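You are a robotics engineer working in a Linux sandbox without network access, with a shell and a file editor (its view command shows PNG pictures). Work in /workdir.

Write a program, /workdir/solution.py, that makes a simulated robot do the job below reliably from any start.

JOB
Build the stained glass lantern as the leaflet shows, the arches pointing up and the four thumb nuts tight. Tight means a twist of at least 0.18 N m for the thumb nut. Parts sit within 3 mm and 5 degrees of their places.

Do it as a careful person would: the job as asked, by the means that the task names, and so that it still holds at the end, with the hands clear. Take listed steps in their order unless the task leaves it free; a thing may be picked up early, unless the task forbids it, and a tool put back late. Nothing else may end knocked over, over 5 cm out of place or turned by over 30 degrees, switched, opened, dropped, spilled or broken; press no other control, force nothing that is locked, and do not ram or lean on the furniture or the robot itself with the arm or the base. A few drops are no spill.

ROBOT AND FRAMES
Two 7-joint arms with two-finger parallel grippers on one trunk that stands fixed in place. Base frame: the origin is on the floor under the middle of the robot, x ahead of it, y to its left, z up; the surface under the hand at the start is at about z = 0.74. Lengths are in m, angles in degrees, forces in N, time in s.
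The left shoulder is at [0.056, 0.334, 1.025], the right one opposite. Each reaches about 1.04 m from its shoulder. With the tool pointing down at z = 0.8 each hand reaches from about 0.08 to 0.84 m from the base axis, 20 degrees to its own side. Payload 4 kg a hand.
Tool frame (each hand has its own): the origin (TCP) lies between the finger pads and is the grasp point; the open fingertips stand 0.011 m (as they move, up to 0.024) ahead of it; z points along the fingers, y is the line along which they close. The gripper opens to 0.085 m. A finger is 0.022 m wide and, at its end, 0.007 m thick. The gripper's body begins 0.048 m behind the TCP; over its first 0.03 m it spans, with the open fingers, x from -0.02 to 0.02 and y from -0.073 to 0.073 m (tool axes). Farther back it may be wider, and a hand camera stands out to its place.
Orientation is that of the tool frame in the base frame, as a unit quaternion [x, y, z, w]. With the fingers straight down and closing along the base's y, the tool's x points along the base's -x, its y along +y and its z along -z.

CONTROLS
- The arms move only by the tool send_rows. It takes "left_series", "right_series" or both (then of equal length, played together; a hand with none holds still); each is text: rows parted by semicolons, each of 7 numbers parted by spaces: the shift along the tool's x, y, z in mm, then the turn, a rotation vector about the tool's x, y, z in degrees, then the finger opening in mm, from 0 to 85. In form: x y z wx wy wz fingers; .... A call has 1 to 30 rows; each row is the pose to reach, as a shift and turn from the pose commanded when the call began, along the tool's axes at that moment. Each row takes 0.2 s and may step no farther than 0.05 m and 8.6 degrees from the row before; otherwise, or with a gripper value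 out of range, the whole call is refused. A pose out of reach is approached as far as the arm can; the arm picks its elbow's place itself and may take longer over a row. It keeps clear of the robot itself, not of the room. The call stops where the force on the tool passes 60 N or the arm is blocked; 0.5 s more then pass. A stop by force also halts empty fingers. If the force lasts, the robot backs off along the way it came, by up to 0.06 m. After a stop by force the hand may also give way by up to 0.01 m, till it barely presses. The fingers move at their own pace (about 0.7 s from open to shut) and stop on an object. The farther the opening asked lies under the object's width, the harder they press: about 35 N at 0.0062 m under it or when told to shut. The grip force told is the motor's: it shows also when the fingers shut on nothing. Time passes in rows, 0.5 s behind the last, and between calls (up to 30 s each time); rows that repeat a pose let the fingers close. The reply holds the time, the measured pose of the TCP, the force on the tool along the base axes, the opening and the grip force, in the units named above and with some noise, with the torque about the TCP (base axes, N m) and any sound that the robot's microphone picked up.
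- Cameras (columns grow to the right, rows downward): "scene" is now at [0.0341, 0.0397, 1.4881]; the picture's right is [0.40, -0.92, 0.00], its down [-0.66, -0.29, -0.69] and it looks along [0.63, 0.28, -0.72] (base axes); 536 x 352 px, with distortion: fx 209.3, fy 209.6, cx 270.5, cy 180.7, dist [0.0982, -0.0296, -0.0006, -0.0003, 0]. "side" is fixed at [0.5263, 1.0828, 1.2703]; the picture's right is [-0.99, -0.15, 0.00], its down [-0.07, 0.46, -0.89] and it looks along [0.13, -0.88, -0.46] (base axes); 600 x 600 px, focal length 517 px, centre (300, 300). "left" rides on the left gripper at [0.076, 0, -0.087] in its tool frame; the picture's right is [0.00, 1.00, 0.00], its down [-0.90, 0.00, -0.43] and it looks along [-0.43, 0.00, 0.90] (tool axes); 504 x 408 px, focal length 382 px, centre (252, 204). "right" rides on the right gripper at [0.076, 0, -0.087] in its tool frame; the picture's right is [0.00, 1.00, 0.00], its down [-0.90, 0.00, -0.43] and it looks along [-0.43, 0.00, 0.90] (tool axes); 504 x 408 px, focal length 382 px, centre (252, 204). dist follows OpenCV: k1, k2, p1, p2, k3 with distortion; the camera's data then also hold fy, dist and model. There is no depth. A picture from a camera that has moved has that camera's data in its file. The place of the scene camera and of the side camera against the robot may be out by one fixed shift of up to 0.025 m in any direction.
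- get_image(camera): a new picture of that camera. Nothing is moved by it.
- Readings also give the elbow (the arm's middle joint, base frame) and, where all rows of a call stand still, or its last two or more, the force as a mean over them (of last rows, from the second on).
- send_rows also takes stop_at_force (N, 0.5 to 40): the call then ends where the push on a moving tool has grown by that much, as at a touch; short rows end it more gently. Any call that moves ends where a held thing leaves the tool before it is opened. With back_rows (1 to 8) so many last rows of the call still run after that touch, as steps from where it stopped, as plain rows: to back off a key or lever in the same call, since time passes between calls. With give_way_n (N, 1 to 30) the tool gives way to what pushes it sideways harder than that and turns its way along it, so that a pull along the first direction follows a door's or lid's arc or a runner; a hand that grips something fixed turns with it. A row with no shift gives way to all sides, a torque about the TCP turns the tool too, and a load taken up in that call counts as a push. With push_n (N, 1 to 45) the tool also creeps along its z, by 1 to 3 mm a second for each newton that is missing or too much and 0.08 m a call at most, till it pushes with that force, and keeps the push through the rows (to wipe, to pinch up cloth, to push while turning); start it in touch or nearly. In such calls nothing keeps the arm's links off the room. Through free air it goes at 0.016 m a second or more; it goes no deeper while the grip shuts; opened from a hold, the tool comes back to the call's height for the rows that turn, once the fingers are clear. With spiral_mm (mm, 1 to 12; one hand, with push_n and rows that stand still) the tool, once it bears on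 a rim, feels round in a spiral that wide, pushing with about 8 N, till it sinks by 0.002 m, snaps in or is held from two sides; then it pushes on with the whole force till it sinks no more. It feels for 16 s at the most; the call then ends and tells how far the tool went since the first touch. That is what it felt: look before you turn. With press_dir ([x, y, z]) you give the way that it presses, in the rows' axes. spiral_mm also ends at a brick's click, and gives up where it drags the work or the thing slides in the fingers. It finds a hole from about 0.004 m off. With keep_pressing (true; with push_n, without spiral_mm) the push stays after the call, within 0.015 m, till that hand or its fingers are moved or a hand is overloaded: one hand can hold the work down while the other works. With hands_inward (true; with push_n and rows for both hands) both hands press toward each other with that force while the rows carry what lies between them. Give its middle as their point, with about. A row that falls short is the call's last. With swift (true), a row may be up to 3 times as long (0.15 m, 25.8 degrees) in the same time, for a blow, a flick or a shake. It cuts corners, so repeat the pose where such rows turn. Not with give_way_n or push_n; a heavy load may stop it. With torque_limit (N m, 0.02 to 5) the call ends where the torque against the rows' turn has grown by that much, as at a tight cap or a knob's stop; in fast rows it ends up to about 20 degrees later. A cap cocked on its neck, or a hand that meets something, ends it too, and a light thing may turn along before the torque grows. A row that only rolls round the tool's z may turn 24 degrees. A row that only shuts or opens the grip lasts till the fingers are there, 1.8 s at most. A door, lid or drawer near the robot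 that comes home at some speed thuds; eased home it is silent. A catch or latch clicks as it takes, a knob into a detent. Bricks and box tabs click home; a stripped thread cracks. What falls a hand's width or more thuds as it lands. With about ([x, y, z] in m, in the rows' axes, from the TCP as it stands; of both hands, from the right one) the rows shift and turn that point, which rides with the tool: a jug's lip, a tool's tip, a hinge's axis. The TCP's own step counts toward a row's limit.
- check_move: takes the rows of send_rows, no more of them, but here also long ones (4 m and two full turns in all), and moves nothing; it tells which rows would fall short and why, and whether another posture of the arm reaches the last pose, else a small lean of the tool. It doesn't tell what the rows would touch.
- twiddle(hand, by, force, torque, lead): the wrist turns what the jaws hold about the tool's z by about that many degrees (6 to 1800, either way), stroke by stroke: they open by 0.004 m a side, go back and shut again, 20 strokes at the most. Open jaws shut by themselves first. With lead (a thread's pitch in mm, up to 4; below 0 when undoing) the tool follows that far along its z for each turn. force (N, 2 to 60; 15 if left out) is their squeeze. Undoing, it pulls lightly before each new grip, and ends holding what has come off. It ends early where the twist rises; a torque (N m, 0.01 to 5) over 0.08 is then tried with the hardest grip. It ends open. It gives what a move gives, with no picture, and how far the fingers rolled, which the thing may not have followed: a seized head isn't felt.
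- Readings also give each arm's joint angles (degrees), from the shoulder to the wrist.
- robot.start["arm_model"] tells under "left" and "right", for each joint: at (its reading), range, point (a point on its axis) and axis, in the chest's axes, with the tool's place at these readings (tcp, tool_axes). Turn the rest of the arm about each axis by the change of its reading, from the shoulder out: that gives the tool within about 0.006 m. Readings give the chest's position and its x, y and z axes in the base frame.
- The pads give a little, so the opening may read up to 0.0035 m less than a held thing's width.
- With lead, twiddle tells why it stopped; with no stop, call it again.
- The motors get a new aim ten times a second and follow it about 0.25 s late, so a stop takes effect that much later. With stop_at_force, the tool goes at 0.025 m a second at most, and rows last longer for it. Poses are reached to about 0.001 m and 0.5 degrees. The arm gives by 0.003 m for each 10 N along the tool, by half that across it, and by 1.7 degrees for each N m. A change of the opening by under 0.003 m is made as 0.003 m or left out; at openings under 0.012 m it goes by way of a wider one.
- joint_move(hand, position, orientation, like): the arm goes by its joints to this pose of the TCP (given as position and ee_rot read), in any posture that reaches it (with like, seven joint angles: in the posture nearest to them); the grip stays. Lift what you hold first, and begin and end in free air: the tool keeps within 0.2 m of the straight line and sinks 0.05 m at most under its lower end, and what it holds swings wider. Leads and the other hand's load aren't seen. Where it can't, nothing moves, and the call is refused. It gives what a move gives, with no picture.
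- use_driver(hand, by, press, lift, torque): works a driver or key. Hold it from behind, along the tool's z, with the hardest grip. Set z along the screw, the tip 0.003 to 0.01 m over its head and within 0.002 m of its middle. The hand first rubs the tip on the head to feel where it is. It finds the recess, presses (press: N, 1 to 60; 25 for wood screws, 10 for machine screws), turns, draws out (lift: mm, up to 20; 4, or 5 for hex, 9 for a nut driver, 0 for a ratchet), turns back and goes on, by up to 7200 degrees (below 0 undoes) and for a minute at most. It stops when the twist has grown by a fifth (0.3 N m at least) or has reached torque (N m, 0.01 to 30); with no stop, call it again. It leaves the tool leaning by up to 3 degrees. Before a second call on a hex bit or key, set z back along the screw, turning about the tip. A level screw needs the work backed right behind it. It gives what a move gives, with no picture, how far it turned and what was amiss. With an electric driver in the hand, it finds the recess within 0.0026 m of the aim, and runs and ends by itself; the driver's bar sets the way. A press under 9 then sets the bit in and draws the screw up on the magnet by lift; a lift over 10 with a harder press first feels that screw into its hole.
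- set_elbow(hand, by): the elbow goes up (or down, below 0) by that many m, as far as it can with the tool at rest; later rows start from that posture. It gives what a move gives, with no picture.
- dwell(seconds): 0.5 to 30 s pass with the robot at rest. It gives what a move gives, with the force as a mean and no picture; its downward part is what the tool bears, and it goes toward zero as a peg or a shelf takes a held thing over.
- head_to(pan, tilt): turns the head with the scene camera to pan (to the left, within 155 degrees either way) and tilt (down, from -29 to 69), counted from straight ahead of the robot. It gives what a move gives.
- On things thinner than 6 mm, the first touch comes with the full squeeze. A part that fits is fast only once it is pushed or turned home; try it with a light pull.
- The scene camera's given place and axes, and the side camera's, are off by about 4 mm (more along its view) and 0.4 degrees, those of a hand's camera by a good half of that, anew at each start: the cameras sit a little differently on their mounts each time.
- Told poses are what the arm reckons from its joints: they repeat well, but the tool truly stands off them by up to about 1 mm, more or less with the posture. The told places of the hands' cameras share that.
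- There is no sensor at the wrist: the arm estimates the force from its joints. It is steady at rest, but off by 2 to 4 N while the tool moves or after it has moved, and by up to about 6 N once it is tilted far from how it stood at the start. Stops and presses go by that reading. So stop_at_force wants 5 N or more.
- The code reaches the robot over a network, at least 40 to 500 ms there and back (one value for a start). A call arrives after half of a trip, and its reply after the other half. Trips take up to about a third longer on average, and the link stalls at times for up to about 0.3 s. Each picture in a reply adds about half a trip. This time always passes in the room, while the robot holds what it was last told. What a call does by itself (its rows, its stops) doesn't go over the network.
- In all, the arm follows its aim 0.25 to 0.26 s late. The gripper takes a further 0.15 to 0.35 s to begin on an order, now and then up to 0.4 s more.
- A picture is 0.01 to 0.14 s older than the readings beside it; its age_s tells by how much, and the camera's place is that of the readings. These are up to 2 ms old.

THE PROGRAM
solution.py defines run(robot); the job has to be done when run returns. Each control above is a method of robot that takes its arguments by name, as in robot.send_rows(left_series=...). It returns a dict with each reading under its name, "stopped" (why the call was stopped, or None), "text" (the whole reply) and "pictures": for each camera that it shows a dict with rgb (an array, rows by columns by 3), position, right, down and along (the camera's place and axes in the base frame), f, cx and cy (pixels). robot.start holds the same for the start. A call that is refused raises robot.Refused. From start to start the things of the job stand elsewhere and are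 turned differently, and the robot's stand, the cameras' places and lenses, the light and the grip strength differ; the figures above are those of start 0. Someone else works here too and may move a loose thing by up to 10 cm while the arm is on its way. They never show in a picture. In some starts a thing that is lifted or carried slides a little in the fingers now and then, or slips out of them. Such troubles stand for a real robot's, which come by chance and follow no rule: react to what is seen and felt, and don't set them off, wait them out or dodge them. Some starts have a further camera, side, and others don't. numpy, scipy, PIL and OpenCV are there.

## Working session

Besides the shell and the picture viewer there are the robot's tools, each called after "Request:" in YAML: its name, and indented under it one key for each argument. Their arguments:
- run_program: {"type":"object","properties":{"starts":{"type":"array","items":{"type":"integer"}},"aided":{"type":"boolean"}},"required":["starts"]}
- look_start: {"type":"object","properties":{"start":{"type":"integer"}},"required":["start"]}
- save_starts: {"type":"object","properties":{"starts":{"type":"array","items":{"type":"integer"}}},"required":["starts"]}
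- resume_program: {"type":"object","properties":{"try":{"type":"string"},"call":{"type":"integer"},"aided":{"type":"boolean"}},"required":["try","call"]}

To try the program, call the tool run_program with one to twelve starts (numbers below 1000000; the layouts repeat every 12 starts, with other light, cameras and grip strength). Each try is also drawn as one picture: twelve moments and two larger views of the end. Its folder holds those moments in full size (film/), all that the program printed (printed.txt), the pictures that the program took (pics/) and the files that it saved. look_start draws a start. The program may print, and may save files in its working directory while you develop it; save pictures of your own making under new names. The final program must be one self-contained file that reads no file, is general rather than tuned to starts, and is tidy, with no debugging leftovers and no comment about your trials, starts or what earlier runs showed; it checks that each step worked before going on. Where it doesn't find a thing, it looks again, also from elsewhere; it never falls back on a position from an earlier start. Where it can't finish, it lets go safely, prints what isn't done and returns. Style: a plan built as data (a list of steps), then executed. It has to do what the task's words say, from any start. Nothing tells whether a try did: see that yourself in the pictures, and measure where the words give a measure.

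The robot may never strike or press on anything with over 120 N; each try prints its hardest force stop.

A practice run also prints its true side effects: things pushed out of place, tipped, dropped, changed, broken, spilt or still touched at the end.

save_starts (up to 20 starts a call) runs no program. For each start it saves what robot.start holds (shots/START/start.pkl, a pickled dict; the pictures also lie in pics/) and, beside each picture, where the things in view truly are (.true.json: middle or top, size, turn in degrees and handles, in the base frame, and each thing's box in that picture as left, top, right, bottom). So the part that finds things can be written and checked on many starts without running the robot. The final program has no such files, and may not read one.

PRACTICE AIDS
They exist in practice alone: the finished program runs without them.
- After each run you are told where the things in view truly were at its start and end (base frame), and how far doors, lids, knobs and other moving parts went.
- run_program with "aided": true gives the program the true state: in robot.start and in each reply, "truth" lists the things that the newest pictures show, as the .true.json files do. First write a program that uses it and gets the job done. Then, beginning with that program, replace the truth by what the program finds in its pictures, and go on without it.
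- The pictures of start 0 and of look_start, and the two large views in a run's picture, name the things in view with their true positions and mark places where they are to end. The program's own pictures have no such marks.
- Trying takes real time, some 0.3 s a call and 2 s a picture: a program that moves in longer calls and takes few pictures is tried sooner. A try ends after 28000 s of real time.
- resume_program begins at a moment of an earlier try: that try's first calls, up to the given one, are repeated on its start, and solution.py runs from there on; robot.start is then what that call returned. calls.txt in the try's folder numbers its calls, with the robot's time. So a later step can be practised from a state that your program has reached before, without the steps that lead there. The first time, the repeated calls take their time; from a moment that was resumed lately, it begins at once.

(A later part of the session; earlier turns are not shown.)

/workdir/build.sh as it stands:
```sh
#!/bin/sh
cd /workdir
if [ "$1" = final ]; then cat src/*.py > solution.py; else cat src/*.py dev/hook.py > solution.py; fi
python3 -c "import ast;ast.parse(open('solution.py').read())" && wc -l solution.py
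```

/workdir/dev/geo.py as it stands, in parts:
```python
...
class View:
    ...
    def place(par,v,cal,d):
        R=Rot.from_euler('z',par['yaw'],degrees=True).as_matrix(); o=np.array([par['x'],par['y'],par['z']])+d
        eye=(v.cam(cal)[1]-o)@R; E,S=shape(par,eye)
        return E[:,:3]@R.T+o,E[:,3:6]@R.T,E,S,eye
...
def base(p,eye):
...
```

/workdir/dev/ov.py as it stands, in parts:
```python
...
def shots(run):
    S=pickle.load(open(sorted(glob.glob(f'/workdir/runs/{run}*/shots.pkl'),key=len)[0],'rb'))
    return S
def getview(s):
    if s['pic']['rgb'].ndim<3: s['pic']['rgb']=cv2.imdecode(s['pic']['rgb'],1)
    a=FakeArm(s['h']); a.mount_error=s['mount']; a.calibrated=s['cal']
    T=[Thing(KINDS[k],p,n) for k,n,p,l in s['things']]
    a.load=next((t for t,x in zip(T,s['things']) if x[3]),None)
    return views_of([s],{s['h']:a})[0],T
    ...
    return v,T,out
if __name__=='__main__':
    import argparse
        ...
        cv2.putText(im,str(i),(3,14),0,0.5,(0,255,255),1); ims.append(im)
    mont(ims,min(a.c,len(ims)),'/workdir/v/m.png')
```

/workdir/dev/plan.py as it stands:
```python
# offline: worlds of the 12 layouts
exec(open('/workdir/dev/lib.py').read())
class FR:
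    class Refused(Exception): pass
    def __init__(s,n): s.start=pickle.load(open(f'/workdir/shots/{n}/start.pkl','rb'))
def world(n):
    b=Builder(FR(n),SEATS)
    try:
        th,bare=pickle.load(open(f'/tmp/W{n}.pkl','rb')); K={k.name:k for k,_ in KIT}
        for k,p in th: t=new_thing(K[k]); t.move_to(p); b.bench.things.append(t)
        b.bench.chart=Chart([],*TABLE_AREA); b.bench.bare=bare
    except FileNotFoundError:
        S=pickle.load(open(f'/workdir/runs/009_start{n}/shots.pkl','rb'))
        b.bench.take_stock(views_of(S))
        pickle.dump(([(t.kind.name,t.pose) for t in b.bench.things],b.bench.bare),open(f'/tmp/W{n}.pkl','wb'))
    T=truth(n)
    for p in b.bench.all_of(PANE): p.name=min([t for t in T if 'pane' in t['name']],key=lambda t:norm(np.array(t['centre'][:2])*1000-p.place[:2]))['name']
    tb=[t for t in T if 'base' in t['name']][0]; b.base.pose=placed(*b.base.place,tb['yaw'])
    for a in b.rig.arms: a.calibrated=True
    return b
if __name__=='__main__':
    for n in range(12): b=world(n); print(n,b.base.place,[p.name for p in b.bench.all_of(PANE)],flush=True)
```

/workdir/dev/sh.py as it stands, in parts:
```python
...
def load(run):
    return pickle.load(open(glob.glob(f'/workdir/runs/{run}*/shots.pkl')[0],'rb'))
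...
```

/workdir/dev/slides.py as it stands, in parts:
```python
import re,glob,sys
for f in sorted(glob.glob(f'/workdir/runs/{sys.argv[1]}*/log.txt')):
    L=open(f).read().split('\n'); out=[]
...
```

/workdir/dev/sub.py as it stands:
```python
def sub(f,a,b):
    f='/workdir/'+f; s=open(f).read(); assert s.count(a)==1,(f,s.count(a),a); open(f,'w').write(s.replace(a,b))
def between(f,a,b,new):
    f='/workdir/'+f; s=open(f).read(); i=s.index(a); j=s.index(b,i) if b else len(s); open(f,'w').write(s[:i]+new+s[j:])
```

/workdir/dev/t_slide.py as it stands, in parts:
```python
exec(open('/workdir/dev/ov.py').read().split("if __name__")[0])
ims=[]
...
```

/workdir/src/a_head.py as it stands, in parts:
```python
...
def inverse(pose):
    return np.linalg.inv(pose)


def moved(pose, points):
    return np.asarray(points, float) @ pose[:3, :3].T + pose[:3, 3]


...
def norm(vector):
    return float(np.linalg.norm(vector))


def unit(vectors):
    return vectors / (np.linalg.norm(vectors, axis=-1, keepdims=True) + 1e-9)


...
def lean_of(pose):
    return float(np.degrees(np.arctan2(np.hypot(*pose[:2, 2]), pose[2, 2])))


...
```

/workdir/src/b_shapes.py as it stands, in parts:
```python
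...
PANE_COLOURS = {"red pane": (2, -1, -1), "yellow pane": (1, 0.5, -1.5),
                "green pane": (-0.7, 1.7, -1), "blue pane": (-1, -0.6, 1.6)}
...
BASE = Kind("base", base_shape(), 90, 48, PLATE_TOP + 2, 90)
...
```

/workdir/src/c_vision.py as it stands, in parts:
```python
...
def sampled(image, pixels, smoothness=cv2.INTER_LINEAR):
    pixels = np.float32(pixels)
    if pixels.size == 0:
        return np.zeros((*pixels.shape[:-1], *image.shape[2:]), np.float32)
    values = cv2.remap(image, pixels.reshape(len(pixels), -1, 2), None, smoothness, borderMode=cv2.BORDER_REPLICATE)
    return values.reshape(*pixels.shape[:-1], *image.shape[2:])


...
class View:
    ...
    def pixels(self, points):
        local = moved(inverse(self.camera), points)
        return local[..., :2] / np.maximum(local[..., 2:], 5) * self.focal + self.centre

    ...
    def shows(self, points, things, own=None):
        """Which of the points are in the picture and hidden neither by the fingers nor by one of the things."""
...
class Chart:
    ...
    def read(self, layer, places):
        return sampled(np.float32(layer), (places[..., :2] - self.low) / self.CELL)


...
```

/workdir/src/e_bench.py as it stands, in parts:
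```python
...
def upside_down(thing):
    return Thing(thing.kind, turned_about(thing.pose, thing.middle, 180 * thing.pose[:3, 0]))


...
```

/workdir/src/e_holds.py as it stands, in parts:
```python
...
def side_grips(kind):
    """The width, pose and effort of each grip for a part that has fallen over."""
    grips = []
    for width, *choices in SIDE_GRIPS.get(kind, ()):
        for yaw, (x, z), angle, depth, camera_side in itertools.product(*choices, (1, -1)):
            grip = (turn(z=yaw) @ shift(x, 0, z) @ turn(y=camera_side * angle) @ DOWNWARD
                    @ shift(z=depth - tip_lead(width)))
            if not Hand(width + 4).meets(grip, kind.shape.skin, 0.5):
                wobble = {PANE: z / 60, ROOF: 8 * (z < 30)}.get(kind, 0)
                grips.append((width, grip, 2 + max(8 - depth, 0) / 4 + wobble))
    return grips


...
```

View /workdir/runs/023_start78/film.png

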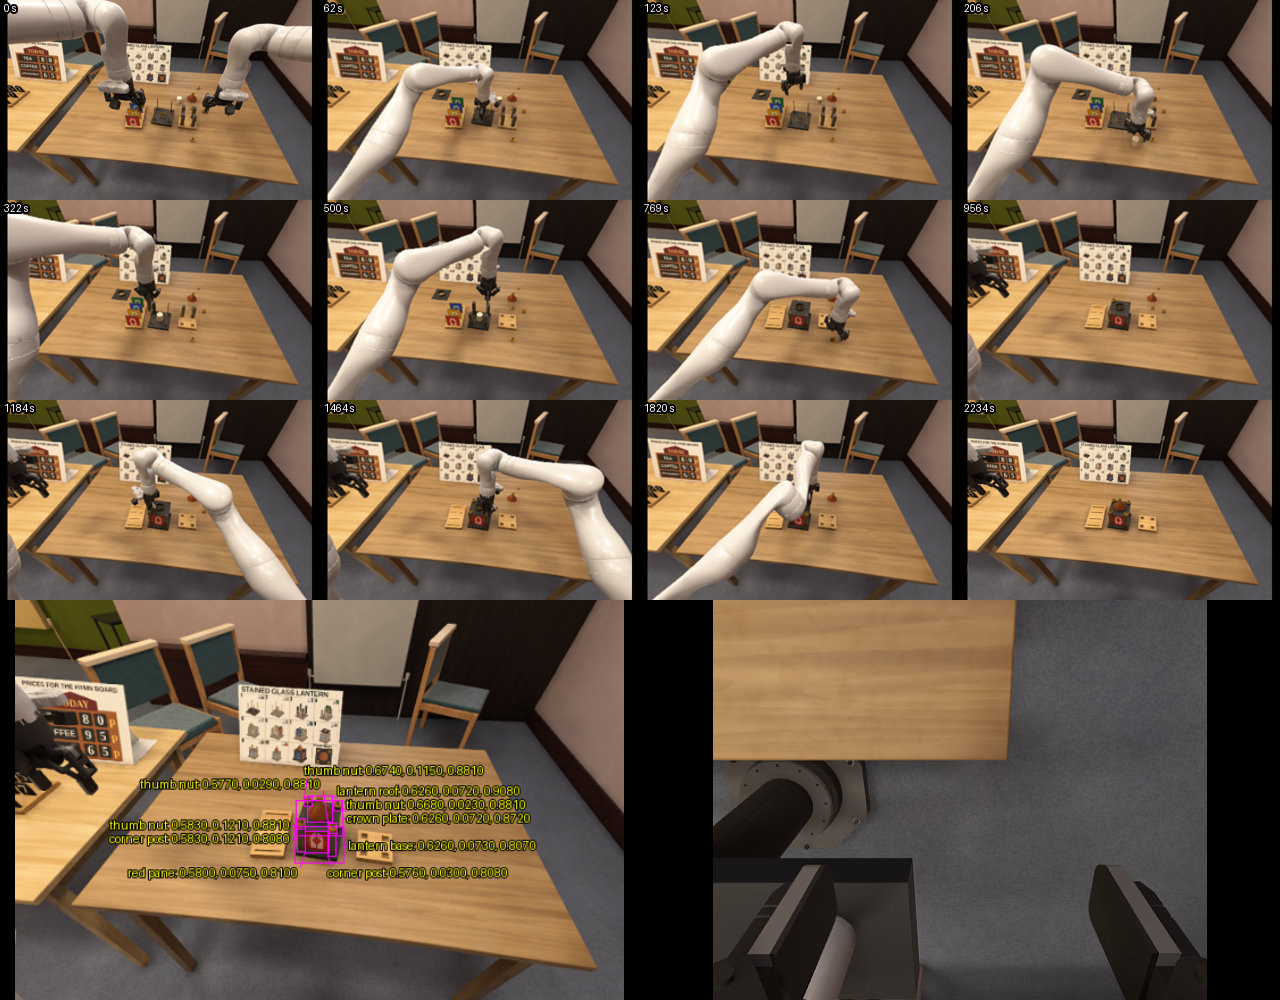

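```bash
cd /workdir && python3 - <<'EOF'
exec(open('/workdir/dev/sub.py').read())
sub('src/e_holds.py','ROOF: 8 * (z < 30)}','ROOF: 3 * (z < 30)}')
from PIL import Image
print(Image.open('runs/022_start72/film.png').size)
EOF
cat src/c_vision.py
```

```text
(1280, 1000)


# ---------------------------------------------------------------- pictures

def sampled(image, pixels, smoothness=cv2.INTER_LINEAR):
    pixels = np.float32(pixels)
    if pixels.size == 0:
        return np.zeros((*pixels.shape[:-1], *image.shape[2:]), np.float32)
    values = cv2.remap(image, pixels.reshape(len(pixels), -1, 2), None, smoothness, borderMode=cv2.BORDER_REPLICATE)
    return values.reshape(*pixels.shape[:-1], *image.shape[2:])


def hidden(points, eye, solids):
    """Which of the points lie in or behind one of the solids."""
    result = np.zeros(len(points), bool)
    for planes in solids:
        at_point, at_eye = points @ planes[:, :3].T + planes[:, 3], planes[:, :3] @ eye + planes[:, 3]
        crossing = at_point / np.where(at_point == at_eye, 1e-9, at_point - at_eye)
        enters = np.where(at_point > 0, np.where(at_eye > 0, 2, crossing), 0).max(1)
        leaves = np.where((at_eye > 0) & (at_point <= 0), crossing, 1).min(1)
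        result |= enters < leaves
    return result


def inside(points, solids, margin=0.0):
    """Which of the points lie in one of the solids."""
    result = np.zeros(len(points), bool)
    for planes in solids:
        result |= (points @ planes[:, :3].T + planes[:, 3]).max(1) < margin
    return result


def camera_pose(picture):
    left, _, right = np.linalg.svd(np.transpose([picture["right"], picture["down"], picture["along"]]))
    pose = shift(*np.array(picture["position"]) * 1000)
    pose[:3, :3] = left @ right
    return pose


class View:
    """A picture from a hand camera, with the place of the camera and the hand."""

    def __init__(self, picture, arm):
        self.arm, self.told = arm, camera_pose(picture)
        self.tool = self.told @ inverse(arm.mount)
        self.rgb = np.float32(picture["rgb"])
        self.light = cv2.GaussianBlur(self.rgb, (0, 0), 0.5)
        self.focal, self.centre = picture["f"], np.array([picture["cx"], picture["cy"]]) - 0.5
        fingers = [moved(self.tool, lump) for lump in hand_shape(arm.gap).lumps[:5]]
        self.fingers, self.open = [hull(lump) for lump in fingers], self.beside(fingers)
        self.load = arm.load
        self.load_solids = Thing(arm.load.kind, self.tool @ inverse(arm.grip)).solids(1.0) if arm.load else []
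        self.table_colour = np.median(self.rgb[self.open], axis=0)

    @property
    def camera(self):
        return self.told @ self.arm.mount_error

    @property
    def eye(self):
        return self.camera[:3, 3]

    def pixels(self, points):
        local = moved(inverse(self.camera), points)
        return local[..., :2] / np.maximum(local[..., 2:], 5) * self.focal + self.centre

    def beside(self, lumps):
        mask = np.zeros(self.rgb.shape[:2], np.uint8)
        for lump in lumps:
            cv2.fillConvexPoly(mask, cv2.convexHull(np.int32(self.pixels(lump))), 1)
        return cv2.dilate(mask, np.ones((19, 19))) == 0

    def shows(self, points, things, own=None):
        """Which of the points are in the picture and hidden neither by the fingers nor by one of the things."""
        pixels = self.pixels(points)
        shown = np.all((pixels > 3) & (pixels < np.array(self.rgb.shape[1::-1]) - 4), axis=1)
        margin = 3.0 if not self.arm.calibrated else -0.3 if own and own is self.load else 1.0
        solids = [planes - (0, 0, 0, margin) for planes in self.fingers]
        for thing in things:
            if thing is own or thing is not self.load:
                solids += thing.solids(-0.2 if thing is own else 0.6)
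        if own is not self.load:
            solids += self.load_solids
        shown[shown] = ~hidden(points[shown], self.eye, solids)
        return shown

    def edges_of(self, thing, others):
        """The points and directions of the visible edges of a thing and of what rides on it."""
        things = thing.pieces + [other for other in others if other not in thing.pieces]
        outlines = [(piece, piece.edges(self.eye)) for piece in thing.pieces]
        return np.vstack([edges[self.shows(edges[:, :3], things, piece)] for piece, edges in outlines])

    def measure(self, edges, width):
        """Seeks the edges in the picture, within width pixels to either side.

        Gives for each its offset in pixels, its contrast, and how the offset answers to a shift of the point.
        """
        points = edges[:, :3]
        pixels = self.pixels(points)
        along = unit(self.pixels(points + edges[:, 3:] * 0.1) - pixels)
        across = along[:, ::-1] * (-1, 1)
        steps = np.arange(-width - 1, width + 1.01, 0.5)
        profile = np.mean([sampled(self.light, (pixels + k * along)[:, None] + across[:, None] * steps[:, None],
                                   cv2.INTER_CUBIC) for k in (-1, 0, 1)], axis=0)
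        slope = np.linalg.norm(profile[:, 2:] - profile[:, :-2], axis=2)
        contrast = slope / (np.linalg.norm(profile[:, 1:-1], axis=2) + 0.15 * norm(self.table_colour))
        steps = steps[1:-1]
        peaks = np.zeros_like(slope, bool)
        peaks[:, 1:-1] = (slope[:, 1:-1] >= slope[:, 2:]) & (slope[:, 1:-1] >= slope[:, :-2])
        merit = peaks * np.minimum(contrast, 0.25) * np.exp(-(steps / width) ** 2)
        rows, best = np.arange(len(points)), np.clip(merit.argmax(1), 1, len(steps) - 2)
        before, peak, after = (slope[rows, best + k] for k in (-1, 0, 1))
        offsets = steps[best] + 0.25 * (before - after) / np.minimum(before - 2 * peak + after, -1e-9) * peaks[rows, best]
        response = np.stack([((self.pixels(points + 0.1 * axis) - pixels) * across).sum(1) * 10 for axis in np.eye(3)], 1)
        return offsets, contrast[rows, best] * peaks[rows, best], response

    def colour_at(self, points, things, own=None):
        """The colours of those points that can be seen, as multiples of the colour of the table."""
        return sampled(self.rgb, self.pixels(points[self.shows(points, things, own)])) / self.table_colour

    def unexplained_edges(self, things):
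        """The edges in the picture that belong to none of the things.

        Gives the ray to each, the normal of the plane through it and the eye, and a map of those normals.
        """
        tones = np.uint8(np.clip(50 * np.log2(self.light / self.table_colour + 0.15) + 150, 0, 255))
        known = np.zeros(self.open.shape, np.uint8)
        for thing in things:
            columns, rows = np.int32(self.pixels(self.edges_of(thing, things)[:, :3]) + 0.5).T
            known[rows, columns] = 1
        edges = (cv2.Canny(tones, 25, 50) > 0) & self.open & (cv2.dilate(known, np.ones((5, 5))) == 0)
        slope = cv2.Sobel(tones, cv2.CV_32F, 1, 0) + 1j * cv2.Sobel(tones, cv2.CV_32F, 0, 1)
        doubled = (slope ** 2).sum(2) * edges
        angle = np.arctan2(*(cv2.GaussianBlur(part, (0, 0), 1) for part in (doubled.imag, doubled.real))) / 2
        slant = (np.dstack(np.indices(edges.shape)[::-1]) - self.centre) / self.focal
        rays = unit(np.dstack([slant, np.ones(edges.shape)])) @ self.camera[:3, :3].T
        normals = unit(np.cross(rays, np.dstack([-np.sin(angle), np.cos(angle), 0 * angle]) @ self.camera[:3, :3].T))
        nearness = np.exp(-(cv2.distanceTransform(np.uint8(~edges), cv2.DIST_L2, 5) / 2.5) ** 2)
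        return rays[edges][::2], normals[edges][::2], np.float32(normals * nearness[..., None])


# ---------------------------------------------------------------- fitting shapes to pictures

EDGE_NOISE = 1.5
FAINT = 0.035
ON_TABLE = (10, 10, 1, 0, 0, 10)


def twist(change):
    return shift(*change[:3]) @ turn(*change[3:])


def twist_response(edges, response, frame):
    """How the offsets of edges answer to shifts along the axes of a frame and turns about them."""
    axes = frame[:3, :3]
    return np.hstack([response @ axes, np.radians(np.cross(edges[:, :3] - frame[:3, 3], response) @ axes)])


def robust_step(matrix, offsets, contrast, width, spread, so_far):
    """The change that explains the offsets best, given how far each unknown may be off."""
    trust = np.clip(contrast / 0.15, 0, 1) * (contrast > FAINT) / EDGE_NOISE ** 2
    stiffness = 1 / np.maximum(spread, 1e-6) ** 2
    step = np.zeros(len(spread))
    for tolerance in (1.0, 0.5, 0.3, 0.2, 0.2):
        weighted = matrix.T * trust / (1 + ((offsets - matrix @ step) / (tolerance * width)) ** 2)
        step = np.linalg.solve(weighted @ matrix + np.diag(stiffness), weighted @ offsets - stiffness * so_far)
    return step


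def fit(thing, views, others, spread=ON_TABLE, frame=None, widths=(6, 4, 2.5, 1.5, 1.5), guess=(0,) * 6):
    """Moves the thing till its edges match the pictures; tells which share of them does.

    spread says how far it may be off, along and about the axes of the frame, and guess where to begin.
    """
    frame = shift(*thing.place) if frame is None else frame
    start, change = thing.pose, np.array(guess, float)
    thing.move_to(frame @ twist(change) @ inverse(frame) @ start)
    for width in widths:
        matrix, offsets, contrast = [], [], []
        for view in views:
            edges = view.edges_of(thing, others)
            found = view.measure(edges, width)
            matrix.append(twist_response(edges, found[2], frame @ shift(*change[:3])))
            offsets.append(found[0])
            contrast.append(found[1])
        matrix, offsets, contrast = np.vstack(matrix), np.hstack(offsets), np.hstack(contrast)
        if len(offsets) < 25:
            return 0.0
        step = robust_step(matrix, offsets, contrast, width, np.array(spread), change)
        change += step
        thing.move_to(frame @ twist(change) @ inverse(frame) @ start)
    tolerance = np.maximum(0.8, 0.3 * np.linalg.norm(matrix[:, :3], axis=1))
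    return float(np.mean((contrast > 2 * FAINT) & (np.abs(offsets - matrix @ step) < tolerance)))


def best_fit(thing, views, others, guesses, **options):
    """Fits from each of the guesses and keeps the best."""
    start, best, best_pose = thing.pose, 0.0, thing.pose
    for guess in guesses:
        support = fit(thing, views, others, guess=guess, **options)
        if support > best:
            best, best_pose = support, thing.pose
        thing.move_to(start)
    thing.move_to(best_pose)
    return best


def calibrate(arm, views, sightings, thing, others):
    """Finds how the camera truly sits on the hand, from where one thing seems to be in views from many sides."""
    frame, start = shift(*thing.place), thing.pose
    spread = np.array([10, 10, 0.7, 0, 0, 10] + [2.5, 2.5, 4] + [0.3] * 3 + [0.4] * 3 * len(views))
    change = np.hstack([np.zeros(12), *(np.array(sightings) - thing.place)])
    for width in (5, 3, 3, 2, 1.5, 1.5):
        matrix, offsets, contrast = [], [], []
        for i, view in enumerate(views):
            own = slice(12 + 3 * i, 15 + 3 * i)
            thing.move_to(frame @ shift(*change[own]) @ twist(change[:6]) @ inverse(frame) @ start)
            edges = view.edges_of(thing, others)
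            found = view.measure(edges, width)
            rows = np.zeros((len(edges), len(spread)))
            rows[:, :6] = twist_response(edges, found[2], frame @ shift(*change[:3]))
            rows[:, 6:12] = -twist_response(edges, found[2], view.camera)
            rows[:, own] = found[2]
            matrix.append(rows)
            offsets.append(found[0])
            contrast.append(found[1])
        change += robust_step(np.vstack(matrix), np.hstack(offsets), np.hstack(contrast), width, spread, change)
        arm.mount_error = twist(change[6:12])
    thing.move_to(frame @ twist(change[:6]) @ inverse(frame) @ start)
    arm.calibrated = True


def colour_scores(pane, views, things):
    """How well the glass of a pane matches each of the colours; all 0 if it cannot be seen."""
    glass = moved(pane.pose, list(itertools.product((-31, -27, 27, 31), (-2.1, 2.1), range(24, 96, 4))))
    colours = [colour * view.table_colour for view in views if abs(unit(view.eye - pane.middle) @ pane.pose[:3, 1]) > 0.15
               for colour in view.colour_at(glass, things, pane)]
    hue = np.median(colours, axis=0) / (1.15, 1, 0.85) if len(colours) >= 10 else np.zeros(3)
    return unit(np.array(list(PANE_COLOURS.values()))) @ unit(hue - hue.mean())


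def arch_score(pane, views, things):
    """How well the pale window of a pane is seen where it should be, for its pose."""
    grid = np.mgrid[-27:28:2, 10:96:2].reshape(2, -1).T.astype(float)
    inside_of = [[cv2.pointPolygonTest(np.float32(outline), point, False) > 0 for point in map(tuple, grid)]
                 for outline in (WINDOW, DIAMOND)]
    pale, score = np.float32(inside_of[0]) - inside_of[1], 0.0
    for view in views:
        facing = unit(moved(inverse(pane.pose), view.eye) - (0, 0, PANE_HEIGHT / 2))[1]
        points = moved(pane.pose, np.insert(grid, 1, 2.1 * np.sign(facing), axis=1))
        shown = view.shows(points, things, pane)
        if abs(facing) > 0.15 and 0.2 < np.mean(pale[shown] if shown.any() else 0) < 0.8:
            paleness = sampled(view.rgb, view.pixels(points[shown])).min(1)
            score += np.nan_to_num(np.corrcoef(paleness, pale[shown])[0, 1]) * shown.mean()
    return score


def wick_score(candle, views, things):
    """Above 0 if a wick is seen on the top of a candle, below 0 if none is, and 0 if the top is hidden."""
    specks = []
    for view in views:
        plain = cv2.medianBlur(view.rgb, 5).mean(2)
        speck = cv2.dilate(np.abs(view.rgb.mean(2) - plain) / (plain + 20), np.ones((5, 5)))
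        wick = moved(candle.pose, [(0, 0, 53), (0, 0, 56)])
        specks += list(sampled(speck, view.pixels(wick[view.shows(wick, things, candle)])))
    return np.median(specks) - 0.05 if specks else 0.0


# ---------------------------------------------------------------- searching the table

class Chart:
    """What some views show of a part of the table, laid out on a grid."""
    CELL = 2.0

    def __init__(self, views, low, high):
        self.views, self.low = views, np.array(low, float)
        self.size = tuple(int(n) for n in np.subtract(high, low) / self.CELL)
        self.edge_maps = {}

    def layers(self, height):
        """Each picture as it falls on a level plane, and where it is valid."""
        grid = np.array([[self.CELL, 0, self.low[0]], [0, self.CELL, self.low[1]], [0, 0, height], [0, 0, 1]])
        for view in self.views:
            lens = np.array([[view.focal, 0, view.centre[0]], [0, view.focal, view.centre[1]], [0, 0, 1]])
            matrix = lens @ inverse(view.camera)[:3] @ grid
            blur = 0.35 * self.CELL * view.focal / max(view.eye[2] - height, 50)
            colours, valid = (cv2.warpPerspective(image, matrix, self.size, flags=cv2.WARP_INVERSE_MAP | cv2.INTER_LINEAR)
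                              for image in (cv2.GaussianBlur(view.rgb / view.table_colour, (0, 0), blur),
                                            np.float32(view.open)))
            yield colours, cv2.erode(valid, np.ones((3, 3))) > 0.99

    def edge_map(self, height):
        """The edges that the views agree on at this height, as complex numbers with twice their direction."""
        if height not in self.edge_maps:
            total, count = 0, 0
            for colours, valid in self.layers(height):
                slope = cv2.Sobel(colours, -1, 1, 0) + 1j * cv2.Sobel(colours, -1, 0, 1)
                total = total + (slope ** 2).sum(2) / ((np.abs(slope) ** 2).sum(2) + 0.5) * valid
                count = count + valid
            mean = -total / np.maximum(count, 1)
            self.edge_maps[height] = [cv2.GaussianBlur(np.float32(part), (0, 0), 0.8) for part in (mean.real, mean.imag)]
        return self.edge_maps[height]

    def candidates(self, thing, period, count):
        """The poses, shifted and turned on the table, in which the level edges of the thing match best."""
        eye = thing.place + 450 * UP
        edges = np.vstack([piece.edges(eye) for piece in thing.pieces])
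        solids = [planes for piece in thing.pieces for planes in piece.solids(-0.2)]
        edges = edges[~hidden(edges[:, :3], eye, solids) & (np.abs(edges[:, 5]) < 0.5)]
        spots, ways = (edges[:, :2] - eye[:2]) @ (1, 1j) / self.CELL, edges[:, 3:5] @ (1, 1j)
        levels = np.round(edges[:, 2] / 4) * 4
        main_levels = [level for level in np.unique(levels) if np.mean(levels == level) > 0.12]
        radius = int(np.abs(spots).max()) + 2
        best, best_yaw = np.full(self.size[::-1], -1.0), np.zeros(self.size[::-1])
        for yaw in np.arange(0, max(period, 1), 130 / radius):
            spin, score = np.exp(1j * np.radians(yaw)), 0
            for level in main_levels:
                spot, way = spots[levels == level] * spin + radius * (1 + 1j), ways[levels == level] * spin
                kernel = np.zeros((2 * radius + 1,) * 2, complex)
                np.add.at(kernel, (np.int32(spot.imag + 0.5), np.int32(spot.real + 0.5)), way ** 2 / len(edges))
                for layer, part in zip(self.edge_map(level), (kernel.real, kernel.imag)):
                    score = score + cv2.filter2D(layer, -1, np.float32(part), borderType=cv2.BORDER_CONSTANT)
            best_yaw[score > best] = yaw
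            best = np.maximum(best, score)
        rows, columns = np.nonzero(best == cv2.dilate(best, np.ones((9, 9))))
        found = []
        for i in np.argsort(-best[rows, columns])[:count]:
            x, y = self.low + self.CELL * np.array([columns[i], rows[i]])
            found.append((best[rows[i], columns[i]],
                          placed(x, y, 0, best_yaw[rows[i], columns[i]]) @ shift(*-eye[:2]) @ thing.pose))
        return found

    def bare(self):
        """Where some view shows the wood of the table."""
        bare = np.zeros(self.size[::-1], bool)
        for colours, valid in self.layers(TABLE):
            brightness = colours.mean(2)
            bare |= valid & (brightness > 0.5) & (np.ptp(colours, axis=2) < 0.25 * brightness)
        return bare

    def footprint(self, points, size=None):
        mask = np.zeros(size or self.size[::-1], np.uint8)
        return cv2.fillConvexPoly(mask, cv2.convexHull(np.int32((points[:, :2] - self.low) / self.CELL + 0.5)), 1) > 0

    def read(self, layer, places):
        return sampled(np.float32(layer), (places[..., :2] - self.low) / self.CELL)


def edges_in_space(views, things):
    """Points and directions of the edges that several views agree on and that belong to none of the things."""
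    found, heights, edges = [view.unexplained_edges(things) for view in views], TABLE + np.arange(0, 220, 2.0), []
    for view, (rays, normals, _) in zip(views, found):
        points = view.eye + rays[:, None] * ((heights - view.eye[2]) / rays[:, 2:])[..., None]
        level, votes, doubled = np.cross(rays, normals), 0, 0.02
        for other, (_, _, normal_map) in zip(views, found):
            if other is not view:
                seen = sampled(normal_map, other.pixels(points), cv2.INTER_NEAREST)
                crossing = np.einsum("ijk,ik->ij", seen, rays + 1j * level)
                votes, doubled = votes + (seen ** 2).sum(2) - 6 * np.abs(crossing) ** 2, doubled + crossing ** 2
        votes += 6 * (np.abs(doubled) - 0.02)
        best = np.arange(len(rays)), votes.argmax(1)
        slope = np.angle(doubled[best])[:, None] / 2
        edges.append(np.hstack([points[best], level * np.cos(slope) - rays * np.sin(slope)])[votes[best] > 1.5])
    edges = np.vstack(edges)
    return edges[~inside(edges[:, :3], [planes for thing in things for planes in thing.solids(2.5)])]


class Matcher:
    """Matches a kind of thing, any way up, to edges in space."""

    def __init__(self, kind, edges):
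        self.kind, self.edges, self.tree = kind, edges, cKDTree(edges[:, :3])
        self.random = np.random.default_rng(0)
        outline = kind.shape.outline(np.array([900.0, 0, 30]))
        self.model = self.random.permutation(np.vstack([outline, PANE_LEADS]) if kind is PANE else outline)
        self.middle = self.model[:, :3].mean(0)
        self.model[:, :3] -= self.middle
        self.size = np.linalg.norm(self.model[:, :3], axis=1).max()

    def rate(self, axes, places, count, reach):
        """For each of many poses: the share of so many points of the model that have a like edge within reach."""
        points, ways = (np.einsum("nij,kj->nki", axes, part) for part in np.hsplit(self.model[:count], 2))
        points += places[:, None]
        distance, nearest = self.tree.query(points, distance_upper_bound=reach)
        alike = (self.edges[nearest % len(self.edges), 3:] * ways).sum(2) ** 4
        return np.mean(alike * (1 - np.minimum(distance / reach, 1) ** 2), 1) * (points[..., 2].min(1) > TABLE - reach)

    def rating(self, pose):
        return self.rate(pose[None, :3, :3], moved(pose, self.middle)[None], 300, 3)[0]

    def likely_poses(self, count, samples=150000):
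        """Lays random edges of the model on random edges in space, and betters the poses that match best."""
        def drawn(edges):
            edges = self.random.choice(edges, samples)
            way = edges[:, 3:] * self.random.choice((-1, 1), (samples, 1))
            across = unit(np.cross(way, self.random.normal(size=way.shape)))
            return edges[:, :3], np.stack([way, across, np.cross(way, across)], 2)

        (there, axes_there), (here, axes_here) = drawn(self.edges), drawn(self.model)
        axes = axes_there @ axes_here.transpose(0, 2, 1)
        places, reach = there - np.einsum("nij,nj->ni", axes, here), min(self.size / 8 + 2, 7)
        for points, kept in ((14, 8000), (70, 400)):
            best = np.argsort(-self.rate(axes, places, points, reach))[:kept]
            axes, places = axes[best], places[best]
        for step in (4, 2, 1):
            rates = self.rate(axes, places, 100, min(reach, 2 + step))
            for turns, shifts in self.random.normal(size=(10, 2, *places.shape)) * step:
                trial = Rotation.from_rotvec(0.7 * turns / self.size).as_matrix() @ axes, places + 0.5 * shifts
                new_rates = self.rate(*trial, 100, min(reach, 2 + step))
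                better = new_rates > rates
                axes[better], places[better], rates[better] = trial[0][better], trial[1][better], new_rates[better]
        poses = []
        for i in np.argsort(-rates):
            pose = shift(*places[i] - axes[i] @ self.middle)
            pose[:3, :3] = axes[i]
            if len(poses) < count and not any(alike(self.kind, pose, other, reach, 20) for other in poses):
                poses.append(pose)
        return poses
```

```bash
cd /workdir && cat > dev/arches.py <<'EOF'
# rectified views of each pane (world up = picture up), best view over the run: in the lantern if seen there, else in the rack
exec(open('/workdir/dev/ov.py').read().split("if __name__")[0])
rows=[]
for dd in sorted(glob.glob(f'/workdir/runs/{sys.argv[1]}*')):
    S=pickle.load(open(dd+'/shots.pkl','rb')); best={}
    g=np.mgrid[104:0:-1,-39:39].astype(float); 
    for s in S:
        P=[x for x in s['things'] if x[1] in PANE_COLOURS and not x[3]]
        if not P: continue
        v,T=getview(s); base=[t for t in T if t.kind is BASE][0]
        for t in T:
            if t.name not in PANE_COLOURS or t is v.load or lean_of(t.pose)>8 and lean_of(t.pose)<172: continue
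            pose=t.pose if lean_of(t.pose)<90 else upside_down(t).pose
            f=unit(moved(inverse(pose),v.eye)-(0,0,52))[1]
            pts=moved(pose,np.dstack([g[1],0*g[0]+2.1*np.sign(f),g[0]]))
            sh=v.shows(pts[::8,::8].reshape(-1,3),T,t).mean(); q=abs(f)*sh**3
            key=t.name,norm(t.place[:2]-base.place[:2])<55
            if q>best.get(key,(0.02,))[0]: best[key]=q,np.uint8(255*(sampled(v.rgb,v.pixels(pts))[:,:,::-1]/255)**.7)
    r=np.hstack([np.pad(best.get((n,k),(0,np.zeros((104,78,3),np.uint8)))[1],((1,1),(1,1),(0,0))) for k in (False,True) for n in PANE_COLOURS]); cv2.putText(r,dd[-3:],(2,12),0,.4,(0,255,255)); rows.append(r)
if len(rows)%2: rows.append(rows[0]*0)
cv2.imwrite('/workdir/v/m.png',np.hstack([np.vstack(rows[:len(rows)//2]),np.vstack(rows[len(rows)//2:])]))
EOF
OMP_NUM_THREADS=1 python3 dev/arches.py 022
```

```text
(no output)
```

View /workdir/v/m.png

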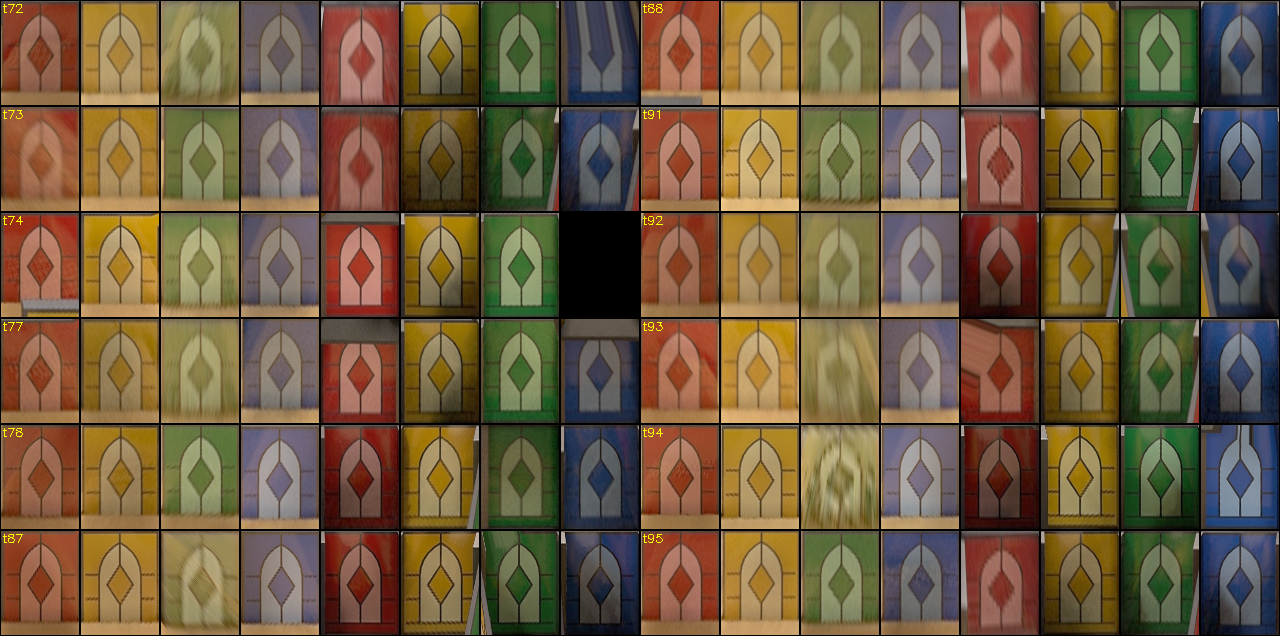

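```bash
cd /workdir && cp -r src src_024 && OMP_NUM_THREADS=1 python3 dev/mock.py 0 5 | cut -c1-400 && ./build.sh
```

```text
0 candle:l20 [set_down] candle:l0 post:l0 post:l0 post:l0 post:l0 [draw] red pa:l0 green :l3 yellow:l0 red pa:l0 blue p:l0 crown :l0 thumb :l0 thumb :l0 thumb :l10 [set_down] thumb :l0 thumb :l10 [set_down] thumb :l0 roof:l0 | undone 0 t 1231 calls 401 cpu 8
5 [draw] base:l0 candle:l0 post:l0 post:l10 post:l10 post:l20 green :l2 yellow:l0 red pa:l0 blue p:l0 crown :l10 thumb :l0 thumb :l0 thumb :l0 thumb :l0 roof:l40 | undone 0 t 1147 calls 362 cpu 5
2082 solution.py
```

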